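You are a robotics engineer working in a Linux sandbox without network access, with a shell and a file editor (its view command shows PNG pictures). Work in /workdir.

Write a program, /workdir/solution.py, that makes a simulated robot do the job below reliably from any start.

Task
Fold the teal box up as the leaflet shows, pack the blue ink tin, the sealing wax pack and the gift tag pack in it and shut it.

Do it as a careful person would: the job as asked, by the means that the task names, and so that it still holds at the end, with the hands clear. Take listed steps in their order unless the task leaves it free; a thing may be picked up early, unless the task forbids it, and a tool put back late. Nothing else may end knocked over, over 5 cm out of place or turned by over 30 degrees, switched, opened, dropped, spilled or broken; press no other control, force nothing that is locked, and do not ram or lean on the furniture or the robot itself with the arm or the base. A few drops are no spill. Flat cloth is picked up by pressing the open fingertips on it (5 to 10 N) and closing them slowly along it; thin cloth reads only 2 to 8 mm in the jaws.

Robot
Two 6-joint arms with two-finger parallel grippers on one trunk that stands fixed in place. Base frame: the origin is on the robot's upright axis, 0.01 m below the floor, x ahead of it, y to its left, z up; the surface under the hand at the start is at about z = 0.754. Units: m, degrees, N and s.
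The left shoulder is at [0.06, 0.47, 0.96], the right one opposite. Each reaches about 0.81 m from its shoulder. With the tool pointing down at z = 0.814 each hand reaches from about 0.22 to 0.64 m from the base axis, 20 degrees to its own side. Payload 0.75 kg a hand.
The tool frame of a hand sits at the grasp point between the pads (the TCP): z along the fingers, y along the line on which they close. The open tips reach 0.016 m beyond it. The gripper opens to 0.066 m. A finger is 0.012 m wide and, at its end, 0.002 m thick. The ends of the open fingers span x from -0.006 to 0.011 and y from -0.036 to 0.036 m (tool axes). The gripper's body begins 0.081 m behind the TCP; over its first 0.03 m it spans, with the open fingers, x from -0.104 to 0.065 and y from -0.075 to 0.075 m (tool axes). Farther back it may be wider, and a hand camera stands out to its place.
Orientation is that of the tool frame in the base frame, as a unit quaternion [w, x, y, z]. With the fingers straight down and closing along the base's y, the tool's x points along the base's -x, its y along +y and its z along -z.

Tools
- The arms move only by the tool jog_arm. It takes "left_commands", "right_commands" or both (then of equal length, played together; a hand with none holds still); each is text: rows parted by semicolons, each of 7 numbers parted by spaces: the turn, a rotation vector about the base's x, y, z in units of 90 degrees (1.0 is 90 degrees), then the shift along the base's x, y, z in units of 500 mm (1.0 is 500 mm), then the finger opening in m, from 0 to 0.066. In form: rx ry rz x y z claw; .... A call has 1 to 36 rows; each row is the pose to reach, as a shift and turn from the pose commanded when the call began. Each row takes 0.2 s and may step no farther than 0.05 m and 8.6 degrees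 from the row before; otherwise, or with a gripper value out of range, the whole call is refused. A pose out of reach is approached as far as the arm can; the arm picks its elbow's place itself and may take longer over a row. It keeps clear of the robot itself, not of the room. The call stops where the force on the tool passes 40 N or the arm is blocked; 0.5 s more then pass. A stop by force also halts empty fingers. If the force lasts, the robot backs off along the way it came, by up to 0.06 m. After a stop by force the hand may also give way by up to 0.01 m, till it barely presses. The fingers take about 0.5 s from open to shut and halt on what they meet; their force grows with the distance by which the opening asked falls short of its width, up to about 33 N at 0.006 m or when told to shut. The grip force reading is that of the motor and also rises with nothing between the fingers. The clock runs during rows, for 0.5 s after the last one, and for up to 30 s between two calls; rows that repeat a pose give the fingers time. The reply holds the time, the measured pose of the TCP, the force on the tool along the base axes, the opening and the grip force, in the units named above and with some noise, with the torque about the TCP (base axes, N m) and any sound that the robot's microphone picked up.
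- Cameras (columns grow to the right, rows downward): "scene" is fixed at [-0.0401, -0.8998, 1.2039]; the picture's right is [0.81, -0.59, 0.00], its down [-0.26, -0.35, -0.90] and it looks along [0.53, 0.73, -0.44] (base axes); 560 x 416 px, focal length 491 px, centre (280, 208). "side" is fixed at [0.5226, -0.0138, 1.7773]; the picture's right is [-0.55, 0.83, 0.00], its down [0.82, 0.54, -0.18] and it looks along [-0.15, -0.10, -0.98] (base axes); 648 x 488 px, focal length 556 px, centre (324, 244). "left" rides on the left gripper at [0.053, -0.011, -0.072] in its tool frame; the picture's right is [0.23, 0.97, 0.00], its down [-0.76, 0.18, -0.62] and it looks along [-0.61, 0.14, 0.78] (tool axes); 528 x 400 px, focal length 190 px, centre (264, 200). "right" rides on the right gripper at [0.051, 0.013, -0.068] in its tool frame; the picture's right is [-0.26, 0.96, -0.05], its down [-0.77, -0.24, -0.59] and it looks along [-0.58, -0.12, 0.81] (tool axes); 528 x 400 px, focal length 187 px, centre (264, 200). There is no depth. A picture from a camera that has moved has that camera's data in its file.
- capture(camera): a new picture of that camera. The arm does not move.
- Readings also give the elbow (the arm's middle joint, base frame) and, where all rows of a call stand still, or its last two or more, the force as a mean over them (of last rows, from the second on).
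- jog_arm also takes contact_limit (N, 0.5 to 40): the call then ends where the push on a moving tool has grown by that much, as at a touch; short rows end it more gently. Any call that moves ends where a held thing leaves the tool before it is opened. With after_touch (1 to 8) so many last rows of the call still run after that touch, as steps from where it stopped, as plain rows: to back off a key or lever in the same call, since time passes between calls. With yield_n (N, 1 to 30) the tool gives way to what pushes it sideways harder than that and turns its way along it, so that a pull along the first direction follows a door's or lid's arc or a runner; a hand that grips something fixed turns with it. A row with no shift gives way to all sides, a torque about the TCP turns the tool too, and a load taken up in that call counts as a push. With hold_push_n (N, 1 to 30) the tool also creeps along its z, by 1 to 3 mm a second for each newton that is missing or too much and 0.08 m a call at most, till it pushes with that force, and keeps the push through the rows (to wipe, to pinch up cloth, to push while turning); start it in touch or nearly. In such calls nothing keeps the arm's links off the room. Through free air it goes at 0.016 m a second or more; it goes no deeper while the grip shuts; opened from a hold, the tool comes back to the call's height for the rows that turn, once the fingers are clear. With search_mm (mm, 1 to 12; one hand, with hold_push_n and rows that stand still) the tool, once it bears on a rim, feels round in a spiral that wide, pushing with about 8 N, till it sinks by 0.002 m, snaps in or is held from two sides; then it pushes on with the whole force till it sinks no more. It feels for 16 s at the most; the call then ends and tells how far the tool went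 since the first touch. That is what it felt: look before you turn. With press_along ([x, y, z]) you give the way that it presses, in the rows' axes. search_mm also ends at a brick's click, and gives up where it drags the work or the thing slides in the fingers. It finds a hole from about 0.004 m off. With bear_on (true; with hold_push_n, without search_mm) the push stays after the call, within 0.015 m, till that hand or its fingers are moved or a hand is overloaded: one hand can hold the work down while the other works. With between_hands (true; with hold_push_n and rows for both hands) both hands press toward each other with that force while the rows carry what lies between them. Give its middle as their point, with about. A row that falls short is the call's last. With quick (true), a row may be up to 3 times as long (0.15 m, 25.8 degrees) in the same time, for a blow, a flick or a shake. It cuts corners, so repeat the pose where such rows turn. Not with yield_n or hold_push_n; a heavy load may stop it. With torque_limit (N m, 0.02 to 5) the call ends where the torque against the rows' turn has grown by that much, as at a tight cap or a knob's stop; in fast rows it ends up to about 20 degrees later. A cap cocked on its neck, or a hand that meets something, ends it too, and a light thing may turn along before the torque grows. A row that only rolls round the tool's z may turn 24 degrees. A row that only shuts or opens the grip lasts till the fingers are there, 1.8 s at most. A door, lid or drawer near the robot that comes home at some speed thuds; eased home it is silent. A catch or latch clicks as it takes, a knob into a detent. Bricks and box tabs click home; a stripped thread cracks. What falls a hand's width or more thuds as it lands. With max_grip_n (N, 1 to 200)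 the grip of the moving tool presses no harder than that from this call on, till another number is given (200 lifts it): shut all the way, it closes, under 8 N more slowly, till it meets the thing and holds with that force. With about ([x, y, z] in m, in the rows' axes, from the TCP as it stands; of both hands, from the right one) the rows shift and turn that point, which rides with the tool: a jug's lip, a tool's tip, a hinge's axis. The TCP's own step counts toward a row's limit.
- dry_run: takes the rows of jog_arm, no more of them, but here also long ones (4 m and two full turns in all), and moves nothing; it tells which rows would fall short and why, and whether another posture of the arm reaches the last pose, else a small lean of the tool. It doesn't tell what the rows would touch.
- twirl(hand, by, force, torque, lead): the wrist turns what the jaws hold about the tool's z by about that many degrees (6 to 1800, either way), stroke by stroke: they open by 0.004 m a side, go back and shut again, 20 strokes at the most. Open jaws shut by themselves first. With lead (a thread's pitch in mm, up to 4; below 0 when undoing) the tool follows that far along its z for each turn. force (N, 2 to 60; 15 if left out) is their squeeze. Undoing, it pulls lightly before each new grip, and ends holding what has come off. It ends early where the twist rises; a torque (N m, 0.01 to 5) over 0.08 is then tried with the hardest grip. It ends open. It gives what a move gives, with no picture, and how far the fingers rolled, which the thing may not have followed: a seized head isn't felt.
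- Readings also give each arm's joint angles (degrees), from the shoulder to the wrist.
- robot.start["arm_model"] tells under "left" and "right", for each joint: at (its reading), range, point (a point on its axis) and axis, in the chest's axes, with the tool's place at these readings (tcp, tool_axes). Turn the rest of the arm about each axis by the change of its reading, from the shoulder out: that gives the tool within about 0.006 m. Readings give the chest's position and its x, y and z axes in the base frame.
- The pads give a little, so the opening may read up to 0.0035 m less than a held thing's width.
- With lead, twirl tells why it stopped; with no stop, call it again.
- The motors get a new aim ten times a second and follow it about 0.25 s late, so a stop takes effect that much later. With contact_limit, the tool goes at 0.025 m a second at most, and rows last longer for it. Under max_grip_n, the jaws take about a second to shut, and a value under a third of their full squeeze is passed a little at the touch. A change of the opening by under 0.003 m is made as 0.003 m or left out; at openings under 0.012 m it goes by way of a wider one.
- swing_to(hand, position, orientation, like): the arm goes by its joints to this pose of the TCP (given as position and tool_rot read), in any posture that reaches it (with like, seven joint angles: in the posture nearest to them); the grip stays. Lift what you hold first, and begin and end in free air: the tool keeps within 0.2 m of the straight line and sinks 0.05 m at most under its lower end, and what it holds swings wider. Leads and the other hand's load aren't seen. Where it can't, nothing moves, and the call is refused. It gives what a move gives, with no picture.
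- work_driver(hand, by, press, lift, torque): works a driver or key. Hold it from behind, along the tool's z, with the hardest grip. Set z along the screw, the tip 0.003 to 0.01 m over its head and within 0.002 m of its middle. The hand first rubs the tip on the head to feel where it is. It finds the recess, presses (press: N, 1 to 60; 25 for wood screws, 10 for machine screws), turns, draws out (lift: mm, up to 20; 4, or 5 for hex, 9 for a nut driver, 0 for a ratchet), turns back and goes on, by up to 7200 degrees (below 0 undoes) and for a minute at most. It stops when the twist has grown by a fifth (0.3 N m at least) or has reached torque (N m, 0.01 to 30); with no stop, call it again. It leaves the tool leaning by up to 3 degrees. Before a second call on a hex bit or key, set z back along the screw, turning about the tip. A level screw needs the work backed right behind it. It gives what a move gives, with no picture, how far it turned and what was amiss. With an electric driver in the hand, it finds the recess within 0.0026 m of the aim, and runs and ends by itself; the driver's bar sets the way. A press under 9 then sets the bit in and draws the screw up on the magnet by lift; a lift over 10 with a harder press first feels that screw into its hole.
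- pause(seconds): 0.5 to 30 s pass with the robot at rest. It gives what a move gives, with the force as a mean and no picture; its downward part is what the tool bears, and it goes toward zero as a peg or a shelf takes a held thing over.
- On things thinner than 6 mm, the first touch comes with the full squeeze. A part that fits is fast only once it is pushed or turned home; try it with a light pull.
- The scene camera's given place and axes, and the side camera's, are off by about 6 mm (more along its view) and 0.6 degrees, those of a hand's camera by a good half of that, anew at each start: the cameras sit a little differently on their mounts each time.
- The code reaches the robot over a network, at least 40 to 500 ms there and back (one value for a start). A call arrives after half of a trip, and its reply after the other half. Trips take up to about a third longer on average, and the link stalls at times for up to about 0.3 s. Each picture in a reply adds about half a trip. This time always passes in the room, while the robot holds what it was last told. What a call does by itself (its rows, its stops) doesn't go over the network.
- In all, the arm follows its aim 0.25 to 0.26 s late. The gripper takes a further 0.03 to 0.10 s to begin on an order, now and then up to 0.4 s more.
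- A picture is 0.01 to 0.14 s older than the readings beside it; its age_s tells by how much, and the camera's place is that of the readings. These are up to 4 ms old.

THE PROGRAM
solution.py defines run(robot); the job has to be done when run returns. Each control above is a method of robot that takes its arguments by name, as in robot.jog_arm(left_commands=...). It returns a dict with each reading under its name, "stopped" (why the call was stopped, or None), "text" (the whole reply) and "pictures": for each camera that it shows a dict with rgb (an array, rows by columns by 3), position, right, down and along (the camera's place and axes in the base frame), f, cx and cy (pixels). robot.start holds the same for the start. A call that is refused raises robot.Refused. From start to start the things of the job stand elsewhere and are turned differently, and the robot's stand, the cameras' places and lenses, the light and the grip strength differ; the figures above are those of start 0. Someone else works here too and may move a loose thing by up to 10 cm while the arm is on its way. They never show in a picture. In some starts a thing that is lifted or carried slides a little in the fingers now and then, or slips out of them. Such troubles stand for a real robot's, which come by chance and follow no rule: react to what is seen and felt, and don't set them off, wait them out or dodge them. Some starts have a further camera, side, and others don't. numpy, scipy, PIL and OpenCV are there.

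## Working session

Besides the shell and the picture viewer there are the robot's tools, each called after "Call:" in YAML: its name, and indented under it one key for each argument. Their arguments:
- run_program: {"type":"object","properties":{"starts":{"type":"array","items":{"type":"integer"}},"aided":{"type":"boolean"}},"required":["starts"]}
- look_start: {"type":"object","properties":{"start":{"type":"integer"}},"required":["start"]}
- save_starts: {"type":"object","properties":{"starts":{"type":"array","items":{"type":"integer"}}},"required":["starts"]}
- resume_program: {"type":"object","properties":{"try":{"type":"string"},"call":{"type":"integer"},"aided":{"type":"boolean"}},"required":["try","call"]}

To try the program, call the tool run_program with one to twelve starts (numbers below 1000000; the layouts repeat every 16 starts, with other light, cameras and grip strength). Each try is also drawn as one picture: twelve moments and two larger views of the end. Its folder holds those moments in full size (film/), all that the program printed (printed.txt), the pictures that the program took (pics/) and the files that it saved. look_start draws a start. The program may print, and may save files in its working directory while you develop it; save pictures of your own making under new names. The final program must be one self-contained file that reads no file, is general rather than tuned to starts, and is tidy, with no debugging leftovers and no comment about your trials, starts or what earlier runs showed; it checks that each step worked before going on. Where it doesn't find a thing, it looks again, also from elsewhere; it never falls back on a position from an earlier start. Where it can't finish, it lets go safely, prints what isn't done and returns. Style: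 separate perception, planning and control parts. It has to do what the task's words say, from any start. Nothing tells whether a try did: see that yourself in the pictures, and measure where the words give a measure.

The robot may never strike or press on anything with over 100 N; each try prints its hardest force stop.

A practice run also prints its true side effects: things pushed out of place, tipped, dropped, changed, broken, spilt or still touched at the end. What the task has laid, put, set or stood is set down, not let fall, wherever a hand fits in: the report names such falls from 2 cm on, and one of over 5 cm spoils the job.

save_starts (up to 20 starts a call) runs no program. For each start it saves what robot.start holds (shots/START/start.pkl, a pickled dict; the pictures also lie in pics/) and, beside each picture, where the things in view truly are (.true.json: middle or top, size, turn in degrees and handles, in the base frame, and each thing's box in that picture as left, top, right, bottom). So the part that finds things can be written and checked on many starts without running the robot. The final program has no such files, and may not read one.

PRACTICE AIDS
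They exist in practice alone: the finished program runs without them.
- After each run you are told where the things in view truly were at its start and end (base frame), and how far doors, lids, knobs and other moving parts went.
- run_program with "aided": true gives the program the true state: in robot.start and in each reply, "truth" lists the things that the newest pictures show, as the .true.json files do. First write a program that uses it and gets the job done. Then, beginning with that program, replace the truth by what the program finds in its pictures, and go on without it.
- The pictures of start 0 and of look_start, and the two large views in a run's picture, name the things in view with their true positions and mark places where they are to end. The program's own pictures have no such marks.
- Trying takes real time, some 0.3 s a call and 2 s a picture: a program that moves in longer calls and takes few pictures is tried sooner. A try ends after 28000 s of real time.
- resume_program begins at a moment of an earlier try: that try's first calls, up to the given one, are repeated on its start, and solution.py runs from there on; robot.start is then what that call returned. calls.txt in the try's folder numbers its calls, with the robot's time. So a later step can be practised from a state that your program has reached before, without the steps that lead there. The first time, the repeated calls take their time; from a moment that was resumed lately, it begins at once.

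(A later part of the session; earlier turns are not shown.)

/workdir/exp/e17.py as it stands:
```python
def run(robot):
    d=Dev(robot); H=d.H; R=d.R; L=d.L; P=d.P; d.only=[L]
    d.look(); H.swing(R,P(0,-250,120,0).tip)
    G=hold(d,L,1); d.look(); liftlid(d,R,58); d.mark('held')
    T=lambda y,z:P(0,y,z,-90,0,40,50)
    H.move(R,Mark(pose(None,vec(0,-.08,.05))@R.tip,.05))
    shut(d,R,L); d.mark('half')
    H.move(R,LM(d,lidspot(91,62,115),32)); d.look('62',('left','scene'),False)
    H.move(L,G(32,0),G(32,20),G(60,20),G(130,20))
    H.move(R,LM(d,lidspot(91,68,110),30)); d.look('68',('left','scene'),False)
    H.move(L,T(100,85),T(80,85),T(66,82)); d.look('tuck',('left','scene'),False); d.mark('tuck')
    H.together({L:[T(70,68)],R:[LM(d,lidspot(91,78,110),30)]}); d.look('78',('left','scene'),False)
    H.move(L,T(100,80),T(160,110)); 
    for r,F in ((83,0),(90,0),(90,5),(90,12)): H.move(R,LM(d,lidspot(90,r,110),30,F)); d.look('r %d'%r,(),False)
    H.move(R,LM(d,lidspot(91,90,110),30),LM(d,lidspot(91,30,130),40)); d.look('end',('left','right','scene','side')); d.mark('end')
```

```bash
cd /workdir && ls && wc -l src/*.py exp/dev.py exp/fl.py exp/e17.py && cat src/a_geometry.py src/b_blank.py
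```

```text
__pycache__
exp
last
lib.py
mk
mont.py
pics
py
runs
shots
show.py
solution.py
src
start0
tmp
  115 src/a_geometry.py
   76 src/b_blank.py
  204 src/c_control.py
   60 src/e_plan.py
   80 exp/dev.py
  132 exp/fl.py
   15 exp/e17.py
  682 total
import re

import cv2
import numpy as np
from scipy.optimize import least_squares
from scipy.spatial.transform import Rotation

# ======================================================================================
# Geometry and kinematics
# ======================================================================================

MM = 0.001
EX, EY, EZ = np.eye(3)


def vec(*values):
    return np.array(values, float)


def unit(v):
    return np.asarray(v, float) / np.linalg.norm(v)


def rot(rotvec):
    """Rotation matrix of a rotation vector (radians)."""
    return cv2.Rodrigues(np.asarray(rotvec, float))[0]


def rotvec(matrix):
    return Rotation.from_matrix(matrix).as_rotvec()


def turn(axis, degrees):
    return rot(np.asarray(axis, float) * np.radians(degrees))


def pose(rotation=None, position=None):
    """A 4 x 4 rigid transform."""
    t = np.eye(4)
    if rotation is not None:
        t[:3, :3] = rotation
    if position is not None:
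        t[:3, 3] = position
    return t


def inverse(t):
    return pose(t[:3, :3].T, -t[:3, :3].T @ t[:3, 3])


def apply(t, points):
    return np.asarray(points, float) @ t[:3, :3].T + t[:3, 3]


def between(a, b, s):
    """The pose at the fraction s of the way from a to b."""
    r = rot(s * rotvec(b[:3, :3] @ a[:3, :3].T)) @ a[:3, :3]
    return pose(r, a[:3, 3] + s * (b[:3, 3] - a[:3, 3]))


def gap(a, b):
    """Distance (m) and angle (degrees) between two poses."""
    return (np.linalg.norm(a[:3, 3] - b[:3, 3]),
            np.degrees(np.linalg.norm(rotvec(b[:3, :3] @ a[:3, :3].T))))


class Kinematics:
    """One arm: waist, shoulder, elbow, forearm roll, wrist pitch, wrist roll (radians)."""

    UPPER = vec(0.05955, 0, 0.3)
    FOREARM = 0.3
    HAND = 0.1997
    TOOL_AXES = np.array([[0, 0, 1.0], [0, 1, 0], [-1, 0, 0]])
    JOINTS = [0, 1, 3, 4, 5, 6]

    def __init__(self, model):
        self.shoulder = np.array(model["point"][1]) + vec(0, 0, 0.96)
        mirror = np.sign(model["axis"][0][2])
        self.signs = vec(mirror, 1, 1, mirror, 1, mirror)
        self.low, self.high = np.radians(np.array(model["range"])[self.JOINTS]).T

    def from_reading(self, angles):
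        return np.radians(np.array(angles)[self.JOINTS]) * self.signs

    def chain(self, q):
        """Tool pose, and a point on and the direction of each joint's axis."""
        waist = rot(EZ * q[0])
        elbow = self.shoulder + waist @ rot(EY * q[1]) @ self.UPPER
        fore = waist @ rot(EY * (q[1] + q[2] - np.pi / 2)) @ rot(EX * q[3])
        wrist = elbow + fore[:, 0] * self.FOREARM
        hand = fore @ rot(EY * q[4]) @ rot(EX * q[5])
        tool = pose(hand @ self.TOOL_AXES, wrist + hand[:, 0] * self.HAND)
        points = np.array([self.shoulder, self.shoulder, elbow, wrist, wrist, wrist])
        axes = np.array([EZ, waist[:, 1], waist[:, 1], fore[:, 0], fore[:, 1], hand[:, 0]])
        return tool, points, axes

    def forward(self, q):
        return self.chain(q)[0]

    def inverse(self, tool):
        """Joint angles (elbow up, wrist bent down) and by how much the reach falls short."""
        hand = tool[:3, :3] @ self.TOOL_AXES.T
        w = tool[:3, 3] - hand[:, 0] * self.HAND - self.shoulder
        upper, lean = np.linalg.norm(self.UPPER), np.arctan2(self.UPPER[0], self.UPPER[2])
        far = np.linalg.norm(w)
        d = np.clip(far, 0.05, upper + self.FOREARM - 1e-4)
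        bend = np.arccos((d * d - upper ** 2 - self.FOREARM ** 2) / (2 * upper * self.FOREARM))
        rise = np.arctan2(self.FOREARM * np.sin(bend), upper + self.FOREARM * np.cos(bend))
        q0 = np.arctan2(w[1], w[0])
        q1 = np.arctan2(np.hypot(w[0], w[1]), w[2]) - rise - lean
        q2 = bend + lean
        m = (rot(EZ * q0) @ rot(EY * (q1 + q2 - np.pi / 2))).T @ hand
        q = vec(q0, q1, q2, np.arctan2(m[1, 0], -m[2, 0]), np.arccos(np.clip(m[0, 0], -1, 1)),
                np.arctan2(m[0, 1], m[0, 2]))
        return q, far - d

# ======================================================================================
# The box blank (millimetres). The box frame stands on the table under the floor's middle;
# its y points to the front wall, its x to the far side wall.
# ======================================================================================

CARD = 3.0


class Panel:
    """A rigid piece of the blank: its flat outline and the crease that it hangs on."""

    def __init__(self, parent, crease, heading, depth, outline):
        self.parent, self.depth = parent, depth
        self.outline = np.array(outline, float)
        # x runs from the crease into the flat panel, y along the crease
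        self.crease = pose(turn(EZ, heading), vec(*crease, CARD / 2) * MM)

    def folded(self, angle):
        return self.crease @ pose(turn(EY, -angle)) @ inverse(self.crease)


def both_halves(half):
    return half + [(-x, y) for x, y in half[::-1]]


def make_panels():
    panels = {
        "floor": Panel(None, (0, 0), 0, 0, both_halves([(94, -81.6), (94, 81.6)])),
        "front wall": Panel("floor", (0, 81.6), 90, 52.9, both_halves([(94, 81.6), (94, 134.5)])),
        "wall top": Panel("front wall", (0, 134.5), 90, 6.8,
                          both_halves([(91, 134.5), (91, 141.3)])),
        "inner wall": Panel("wall top", (0, 141.3), 90, 50.5, both_halves(
            [(90.8, 141.3), (87.5, 191.8), (68, 191.8), (65, 194.8), (38, 194.8), (35, 191.8)])),
        "back wall": Panel("floor", (0, -81.6), -90, 53.6,
                           both_halves([(93.5, -135.2), (93.5, -81.6)])),
        "lid": Panel("back wall", (0, -135.2), -90, 153,
                     both_halves([(89.3, -288.2), (89.3, -135.2)])),
        "lid flap": Panel("lid", (0, -288.2), -90, 43.8, both_halves([(73, -332), (83, -288.2)])),
    }
    ear = np.array([(96.8, 78.3), (145, 78.3), (144, 120), (135, 137.9), (96.8, 137.9)])
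    wall = np.array([(94, -78.3), (146.5, -78.3), (146.5, 78.3), (94, 78.3)])
    wing = np.array([(89.3, -280), (133.5, -263), (133.5, -190), (129, -179), (120, -164),
                     (107, -149), (94, -140.5), (89.3, -139)])
    for side, s in (("far", 1), ("near", -1)):
        heading = 90 - 90 * s
        panels[side + " side"] = Panel("floor", (94 * s, 0), heading, 52.5, (wall * (s, 1))[::s])
        panels[side + " wing"] = Panel("lid", (89.3 * s, -222), heading, 44.2, (wing * (s, 1))[::s])
        for end, e in (("front", 1), ("back", -1)):
            panels[f"{side} {end} ear"] = Panel(side + " side", (121 * s, 78.3 * e), 90 * e, 59.6,
                                                (ear * (s, e))[::s * e])
    return panels


PANELS = make_panels()
CREASES = [name for name in PANELS if name != "floor"]


class Box:
    """Where the blank is, and how far each crease is folded (degrees)."""

    def __init__(self, frame, angles=None):
        self.frame = frame
        self.angles = dict(angles or dict.fromkeys(CREASES, 0.0))

    def place(self, name):
        """Takes a panel's flat coordinates (m) to the base frame."""
        panel = PANELS[name]
        if panel.parent is None:
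            return self.frame
        return self.place(panel.parent) @ panel.folded(self.angles[name])

    def crease(self, name):
        """The frame of a panel's crease, fixed to the panel's parent."""
        return self.place(PANELS[name].parent) @ PANELS[name].crease
```

```bash
cd /workdir && cat src/c_control.py src/e_plan.py exp/dev.py
```

```text
# ======================================================================================
# Control
# ======================================================================================

OPEN = 0.066
TIP = pose(None, vec(3.6, 0, 16) * MM)     # the middle between the fingertips, in the tool frame


class Unfinished(Exception):
    """A step of the job could not be done."""


class Mark:
    """A waypoint: pose of the fingertips, opening, and the force that they are to exert."""

    def __init__(self, tip, width, push=(0, 0, 0)):
        self.tip, self.width, self.push = tip, width, np.asarray(push, float)

    def toward(self, other, s):
        return Mark(between(self.tip, other.tip, s), self.width + s * (other.width - self.width),
                    self.push + s * (other.push - self.push))


class Arm:
    """What is known of one arm: its calibration, its readings and its last command.

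    All poses that come in or go out are true poses of the fingertips' middle.
    """

    SAG = np.radians(vec(0, 0, 0.85, 0, 0, 0))     # bending per metre of the hand's lever
    STIFFNESS = vec(175, 245, 250, 60, 100, 20)    # N m per radian

    def __init__(self, name, start):
        self.name = name
        self.kin = Kinematics(start["arm_model"][name])
        self.calibration = np.zeros(11)    # joint offsets, shift and tilt of the base
        self.sense = np.zeros(6)           # which way each joint last moved, -1 to 1
        self.trim = np.zeros((2, 6))       # learnt part of the lag: its mean and its friction
        self.read(start)
        self.command = self.tool
        self.goal, self.goal_q = Mark(self.tip, OPEN), self.q

    def read(self, reply):
        w, x, y, z = reply[self.name + "_tool_rot"]
        self.tool = pose(Rotation.from_quat([x, y, z, w]).as_matrix(),
                         reply[self.name + "_position"])
        self.q = self.kin.inverse(self.tool)[0]
        self.opening = reply[self.name + "_width"]
        self.squeeze = reply[self.name + "_grasp_force"]
        self.force = np.array(reply[self.name + "_contact_force"])

    def levers(self, q):
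        """The lever of the hand's weight about each joint."""
        tool, points, axes = self.kin.chain(q)
        arm = apply(tool, vec(0, 0, -0.1)) - points
        return axes[:, 1] * arm[:, 0] - axes[:, 0] * arm[:, 1]

    def base(self, calibration):
        r = rot(np.append(calibration[9:11], 0))
        return pose(r, self.kin.shoulder - r @ self.kin.shoulder + calibration[6:9])

    def true_tool(self, q, calibration=None):
        c = self.calibration if calibration is None else calibration
        return self.base(c) @ self.kin.forward(q + c[:6] + self.SAG * self.levers(q))

    def joints_for(self, tip):
        """The motor angles that put the fingertips there, and the reach that is missing."""
        q, short = self.kin.inverse(inverse(self.base(self.calibration)) @ tip @ inverse(TIP))
        return q - self.calibration[:6] - self.SAG * self.levers(q), short

    @property
    def tip(self):
        return self.true_tool(self.q) @ TIP

    def lag(self, q):
        """Where the soft joints rest against their aim: (mean, half width of the dead band)."""
        g = self.levers(q)
        shoulder, elbow = 4.95 * g[1] - 2.05 * g[2] - g[4], 2.0 * g[2] - 0.5 * g[4]
        mean = vec(0, 0.05 + 0.61 * shoulder, elbow, 5 * g[3], 4 * g[4], 0)
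        friction = vec(0.28, 0.05 + 0.39 * shoulder, 0.15 + 0.65 * elbow, 0.15, 0.12, 0.35)
        return np.radians(mean) + self.trim[0], np.radians(friction) + self.trim[1]

    def loaded_joints(self, mark):
        """The motor angles for a waypoint, with the joints wound up to give its push."""
        q = self.joints_for(mark.tip)[0]
        tool, points, axes = self.kin.chain(q)
        torque = (np.cross(apply(tool, TIP[:3, 3]) - points, mark.push) * axes).sum(1)
        return q + torque / self.STIFFNESS

    def aim(self, mark):
        """The pose to command so that the fingertips come to rest at the waypoint."""
        q = self.loaded_joints(mark)
        self.sense = np.clip(self.sense + (q - self.goal_q) / np.radians(0.08), -1, 1)
        self.goal, self.goal_q = mark, q
        mean, friction = self.lag(q)
        return self.kin.forward(q - mean + self.sense * friction)

    def learn(self, rate):
        """Adapt the lag to where a move through free air came to rest."""
        miss = np.clip(self.q - self.goal_q, -0.01, 0.01) * (np.abs(self.sense) > 0.9)
        self.trim += 0.5 * rate * np.array([miss, -self.sense * miss])


class Hands:
    """Moves both arms along paths of fingertip poses."""

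    FAST, WORK, SLOW = (0.030, 7.0), (0.008, 4.0), (0.004, 2.5)     # m and degrees per row
    MAX_ROWS = 36

    def __init__(self, robot):
        self.robot = robot
        self.left, self.right = Arm("left", robot.start), Arm("right", robot.start)
        self.arms = (self.left, self.right)
        self.heard = ""

    def other(self, arm):
        return self.right if arm is self.left else self.left

    def take(self, reply):
        for arm in self.arms:
            arm.read(reply)
        self.heard += reply["text"]
        return reply

    def wait(self, seconds):
        self.take(self.robot.pause(seconds=seconds))

    def swing(self, arm, tip):
        self.set_command(arm, arm.aim(Mark(tip, arm.goal.width)))

    def set_command(self, arm, command):
        """Go by the joints; afterwards the commanded pose is known exactly."""
        x, y, z, w = Rotation.from_matrix(command[:3, :3]).as_quat().tolist()
        self.take(self.robot.swing_to(hand=arm.name, position=command[:3, 3].tolist(),
                                      orientation=[w, x, y, z]))
        arm.command = command

    def play(self, steps, **options):
        """Send {arm: [waypoint, ...]}, about a row each. True if it ran to its end."""
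        queue = [[(arm.aim(mark), mark.width) for arm, mark in zip(steps, step)]
                 for step in zip(*steps.values())]
        while queue:
            queue = self.subdivided([arm.command for arm in steps], queue)
            batch = queue[:self.MAX_ROWS]
            text = {arm.name + "_commands": "; ".join(self.row(arm, *r[i]) for r in batch)
                    for i, arm in enumerate(steps)}
            reply = self.take(self.robot.jog_arm(**text, **options))
            for arm, (command, _) in zip(steps, batch[-1]):
                arm.command = command
            if not reply["stopped"] and "out of reach" not in reply["text"]:
                queue = queue[len(batch):]
            elif "left the tool" in (reply["stopped"] or ""):
                row = re.search(r"stopped in row (\d+)", reply["text"])
                done = int(row.group(1)) if row else len(batch)
                for arm, (command, _) in zip(steps, batch[done - 1]):
                    self.set_command(arm, command)
                queue = queue[done:]
            else:
                for arm in steps:
                    arm.goal_q, arm.sense = arm.q, np.zeros(6)
                    self.swing(arm, pose(None, 0.004 * EZ) @ arm.tip)
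                return False
        return True

    @staticmethod
    def subdivided(commands, queue):
        """The same rows, with more between those that step too far."""
        rows = []
        for row in queue:
            gaps = [gap(last, aim) for last, (aim, _) in zip(commands, row)]
            parts = int(max(max(d / 0.048, a / 8.3) for d, a in gaps)) + 1
            rows += [[(between(last, aim, (k + 1) / parts), width)
                      for last, (aim, width) in zip(commands, row)] for k in range(parts)]
            commands = [aim for aim, _ in row]
        return rows

    @staticmethod
    def row(arm, command, width):
        turned = rotvec(command[:3, :3] @ arm.command[:3, :3].T) / (np.pi / 2)
        shifted = (command[:3, 3] - arm.command[:3, 3]) / 0.5
        return " ".join("%.6f" % v for v in (*turned, *shifted, np.clip(width, 0, OPEN)))

    def together(self, paths, speed=WORK, **options):
        """Follow {arm: [waypoint, ...]}; the arms pass their waypoints together."""
        steps = {arm: [] for arm in paths}
        last = [arm.goal for arm in paths]
        for marks in zip(*paths.values()):
            count = max(self.row_count(a, b, speed) for a, b in zip(last, marks))
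            for arm, a, b in zip(paths, last, marks):
                steps[arm] += [a.toward(b, (k + 1) / count) for k in range(count)]
            last = marks
        return self.play(steps, **options)

    @staticmethod
    def row_count(a, b, speed):
        distance, angle = gap(a.tip, b.tip)
        distance = max(distance, abs(a.width - b.width) / 1.5,
                       np.linalg.norm(a.push - b.push) * MM)
        return int(max(distance / speed[0], angle / speed[1])) + 1

    def move(self, arm, *path, speed=WORK, **options):
        return self.together({arm: path}, speed, **options)

# ======================================================================================
# Planning
# ======================================================================================

DOWN = np.diag([-1.0, 1, -1])      # fingers down, closing along y


def polar(radius, degrees):
    return radius * vec(np.cos(np.radians(degrees)), np.sin(np.radians(degrees)))


def bearing(v):
    return np.degrees(np.arctan2(v[1], v[0]))


class Fold:
    """One hand's strokes at a crease whose parent panel lies on the table.

    The inner fingertip pins the parent, `inset` mm from the crease. The hand tilts inward about
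    it, and the outer finger carries the panel round.
    """

    PRESS = 20.0
    MAX_TILT = 48.0

    def __init__(self, box, name, along=0.0, flipped=False):
        self.frame = box.crease(name) @ pose(None, vec(0, along, 0) * MM)
        self.depth, self.angle = PANELS[name].depth, box.angles[name]
        self.roll = turn(EZ, 180 * flipped)

    def mark(self, inset, tilt, width, press=PRESS, lift=0.0, squeeze=0.0):
        axes = turn(EY, -tilt) @ turn(EZ, 90) @ DOWN
        height = CARD / 2 + lift + 2 * np.sin(np.radians(max(tilt, 0)))
        middle = vec(-inset, 0, height) - axes[:, 1] * width / 2
        return Mark(self.frame @ pose(axes @ self.roll, middle * MM), (width - squeeze) * MM,
                    -press * EZ)

    def outer_face(self, inset, angle, radius):
        """A point of the panel's outer face, as seen from the inner fingertip."""
        return polar(radius, angle) + polar(CARD / 2, angle - 90) + vec(inset, -CARD / 2)

    def carry_edge(self, inset, last, tilt=0.0):
        """(tilt, width) pairs that keep the panel's edge on one spot of the outer finger."""
        spot = self.outer_face(inset, self.angle, self.depth) @ polar(1, tilt + 90)
        for angle in np.linspace(self.angle, last, int((last - self.angle) / 7) + 2):
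            edge = self.outer_face(inset, angle, self.depth)
            tilt = bearing(edge) - np.degrees(np.arcsin(min(1, spot / np.linalg.norm(edge))))
            tilt = min(tilt, self.MAX_TILT)
            yield tilt, edge @ polar(1, tilt) - 0.09 * edge @ polar(1, tilt + 90)

    def carry_face(self, inset, last):
        """(tilt, width) pairs that keep the outer fingertip on one spot of the panel's face."""
        for angle in np.linspace(85, last, 8):
            spot = self.outer_face(inset, angle, 0.63 * self.depth) - vec(0, 1)
            yield bearing(spot), np.linalg.norm(spot)

    def span(self, inset):
        return self.outer_face(inset, self.angle, self.depth)[0]


# ---- development helpers
import pickle, os, time
class Rec:
    def __init__(self, robot):
        self._r=robot; self.start=robot.start; self.Refused=robot.Refused; self.n=0
        self._f=open('log.pkl','wb'); self._dump('start',{},robot.start); self.truth={}; self._tr(robot.start); self.note=None
    def _tr(self,r):
        for t in r.get('truth') or []: self.truth[t['name'].replace('teal box ','')]=t
    def _dump(self,name,kw,r):
        q=dict(r); q['pictures']={k:{a:b for a,b in v.items() if a!='rgb'} for k,v in r.get('pictures',{}).items()}
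        pickle.dump((self.n,name,kw,q,self.__dict__.get('note')),self._f); self._f.flush()
    def __getattr__(self,name):
        f=getattr(self._r,name)
        def g(**kw):
            self.n+=1
            r=f(**kw); self._dump(name,kw,r); self._tr(r); self.note=None; self.last=r
            if 'out of reach' in r['text']:
                self.bad=self.__dict__.get('bad',0)+1
                if self.bad>2: raise Exception([l for l in r['text'].split('\n') if 'reach' in l])
            return r
        return g

np.set_printoptions(precision=1,suppress=True,linewidth=200)
DOWN=np.diag([-1.,1,-1])
SHORT={'left side':'LS','right side':'RS','left front ear':'LFE','right front ear':'RFE','left back ear':'LBE','right back ear':'RBE','front wall':'FW','wall top':'WT','inner wall':'IW','back wall':'BW','lid':'LID','left lid wing':'LW','right lid wing':'RW','lid flap':'FL'}
REF={'teal box':('centre',0,0),'back wall':('pivot',0,-81.6),'front wall':('pivot',0,81.6),'left side':('pivot',94,0),'right side':('pivot',-94,0),'inside':('top',0,-1.8)}
class Dev:
    """aided sandbox: hands calibrated offline, box frame from the truth"""
    def __init__(s,robot,start=1):
        s.robot=robot=Rec(robot); s.H=Hands(robot); s.L,s.R=s.H.arms; s.z={1:0.7518,6:0.7458}[start]
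        s.B=None; s.base=0
        t=robot.start.get('t',0)
        if t>0:
            import glob
            key=s.key(robot.start)
            st=pickle.load(open(glob.glob(f'/workdir/runs/*/state_{key}.pkl')[-1],'rb'))
            for a in s.H.arms: a.__dict__.update(st[a.name]); a.goal=Mark(*a.goal)
            s.B=st['B']; s.base=st['n']; s.old=st.get('angles',{})
        else:
            cal=pickle.load(open('/workdir/tmp/calx.pkl','rb'))
            for a in s.H.arms:
                x=cal[start,a.name]; a.calibration=np.r_[x[:6],x[12:17]]; a.SAG=np.r_[0,x[17:21],0]
                s.H.swing(a,a.tip)
            s.frame(robot.start['truth'])
    def changed(s,k,v):
        o=s.__dict__.setdefault('shown',{})
        if abs(o.get(k,0)-v)>1.5: o[k]=v; return True
    def key(s,r): return '%.4f_%.4f_%.4f_%.4f'%(r['left_position'][0],r['left_position'][2],r['right_position'][0],r['right_position'][2]) if 0 else '%.1f'%r['t']
    def mark(s,name):
        r=s.H.take(s.robot.pause(seconds=0.5))
        st={a.name:{k:((v.tip,v.width,v.push) if k=='goal' else v) for k,v in a.__dict__.items() if k!='kin'} for a in s.H.arms}; st['B']=s.B; st['angles']=s.box.angles; st['n']=s.base+s.robot.n
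        pickle.dump(st,open(f'state_{s.key(r)}.pkl','wb')); print('MARK',name,'call',st['n'],'t',r['t'])
    def frame(s,truth):
        T={t['name'].replace('teal box ',''):t for t in truth}
        pts=[(complex(*r[1:])/1000,complex(*T[n][r[0]][:2])) for n,r in REF.items() if n in T]
        if len(pts)<2: return T
        a,b=np.array(pts).T
        ang=np.angle(np.sum((b-b.mean())*np.conj(a-a.mean()))+(0.004*np.exp(1j*np.radians(T['teal box']['yaw']+180)) if 'teal box' in T else 0)); o=b.mean()-a.mean()*np.exp(1j*ang)
        s.B=pose(rot(EZ*ang),[o.real,o.imag,s.z]); return T
    def P(s,x,y,z,yaw=0,lx=0,ly=0,w=0,f=0,F=(0,0,0)):
        """tip pose in box mm; lx, ly: the hand's top leans toward +X, +Y; off: the point placed lies at this tool y"""
        R=(turn(EY,lx)@turn(EX,-ly) if abs(np.sin(np.radians(yaw)))>.7 else turn(EX,-ly)@turn(EY,lx))@turn(EZ,yaw)@DOWN
        return Mark(s.B@pose(R,vec(x,y,z)*MM-R[:,1]*f*w/2*MM),w*MM,s.B[:3,:3]@np.array(F,float))
    @property
    def box(s):
        a=dict.fromkeys(CREASES,0.0); a.update(s.__dict__.get('old',{}))
        for k,t in s.robot.truth.items():
            k=k.replace('left','far').replace('right','near').replace('lid wing','wing')
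            if k in a: a[k]=t['now']
        return Box(s.B,a)
    def look(s,label='',cams=('side',),update=True):
        r=s.robot.last
        for c in cams: r=s.robot.capture(camera=c)
        B=s.B; T=s.frame(r['truth']); d=inverse(B)@s.B
        if not update: s.B=B
        snd=[l.replace('approached as far as the arm can','')[:130] for l in s.H.heard.split('\n') if any(k in l for k in ('sound','click','stopped','short','clear','heard'))]; s.H.heard=''
        print(s.base+s.robot.n,label,' '.join('%s=%.0f'%(v,T[k]['now']) for k,v in SHORT.items() if k in T and s.changed(k,T[k]['now'])),'| box %.0f %.0f %.1f'%(*(d[:2,3]*1000),np.degrees(np.arctan2(d[1,0],d[0,0]))),'tilt %s'%T['teal box']['tilt'] if T.get('teal box',{}).get('tilt') else '',
              *['| %s e %.0f %.0f %.0f w%.0f g%.0f F %.0f %.0f %.0f'%(a.name[0],*(s.B[:3,:3].T@(a.tip-a.goal.tip)[:3,3]*1000),a.opening*1000,a.squeeze,*(s.B[:3,:3].T@a.force)) for a in s.__dict__.get('only',s.H.arms) if a.tip[2,3]<0.97],*snd)
        return {SHORT[k]:t['now'] for k,t in T.items() if k in SHORT}
```

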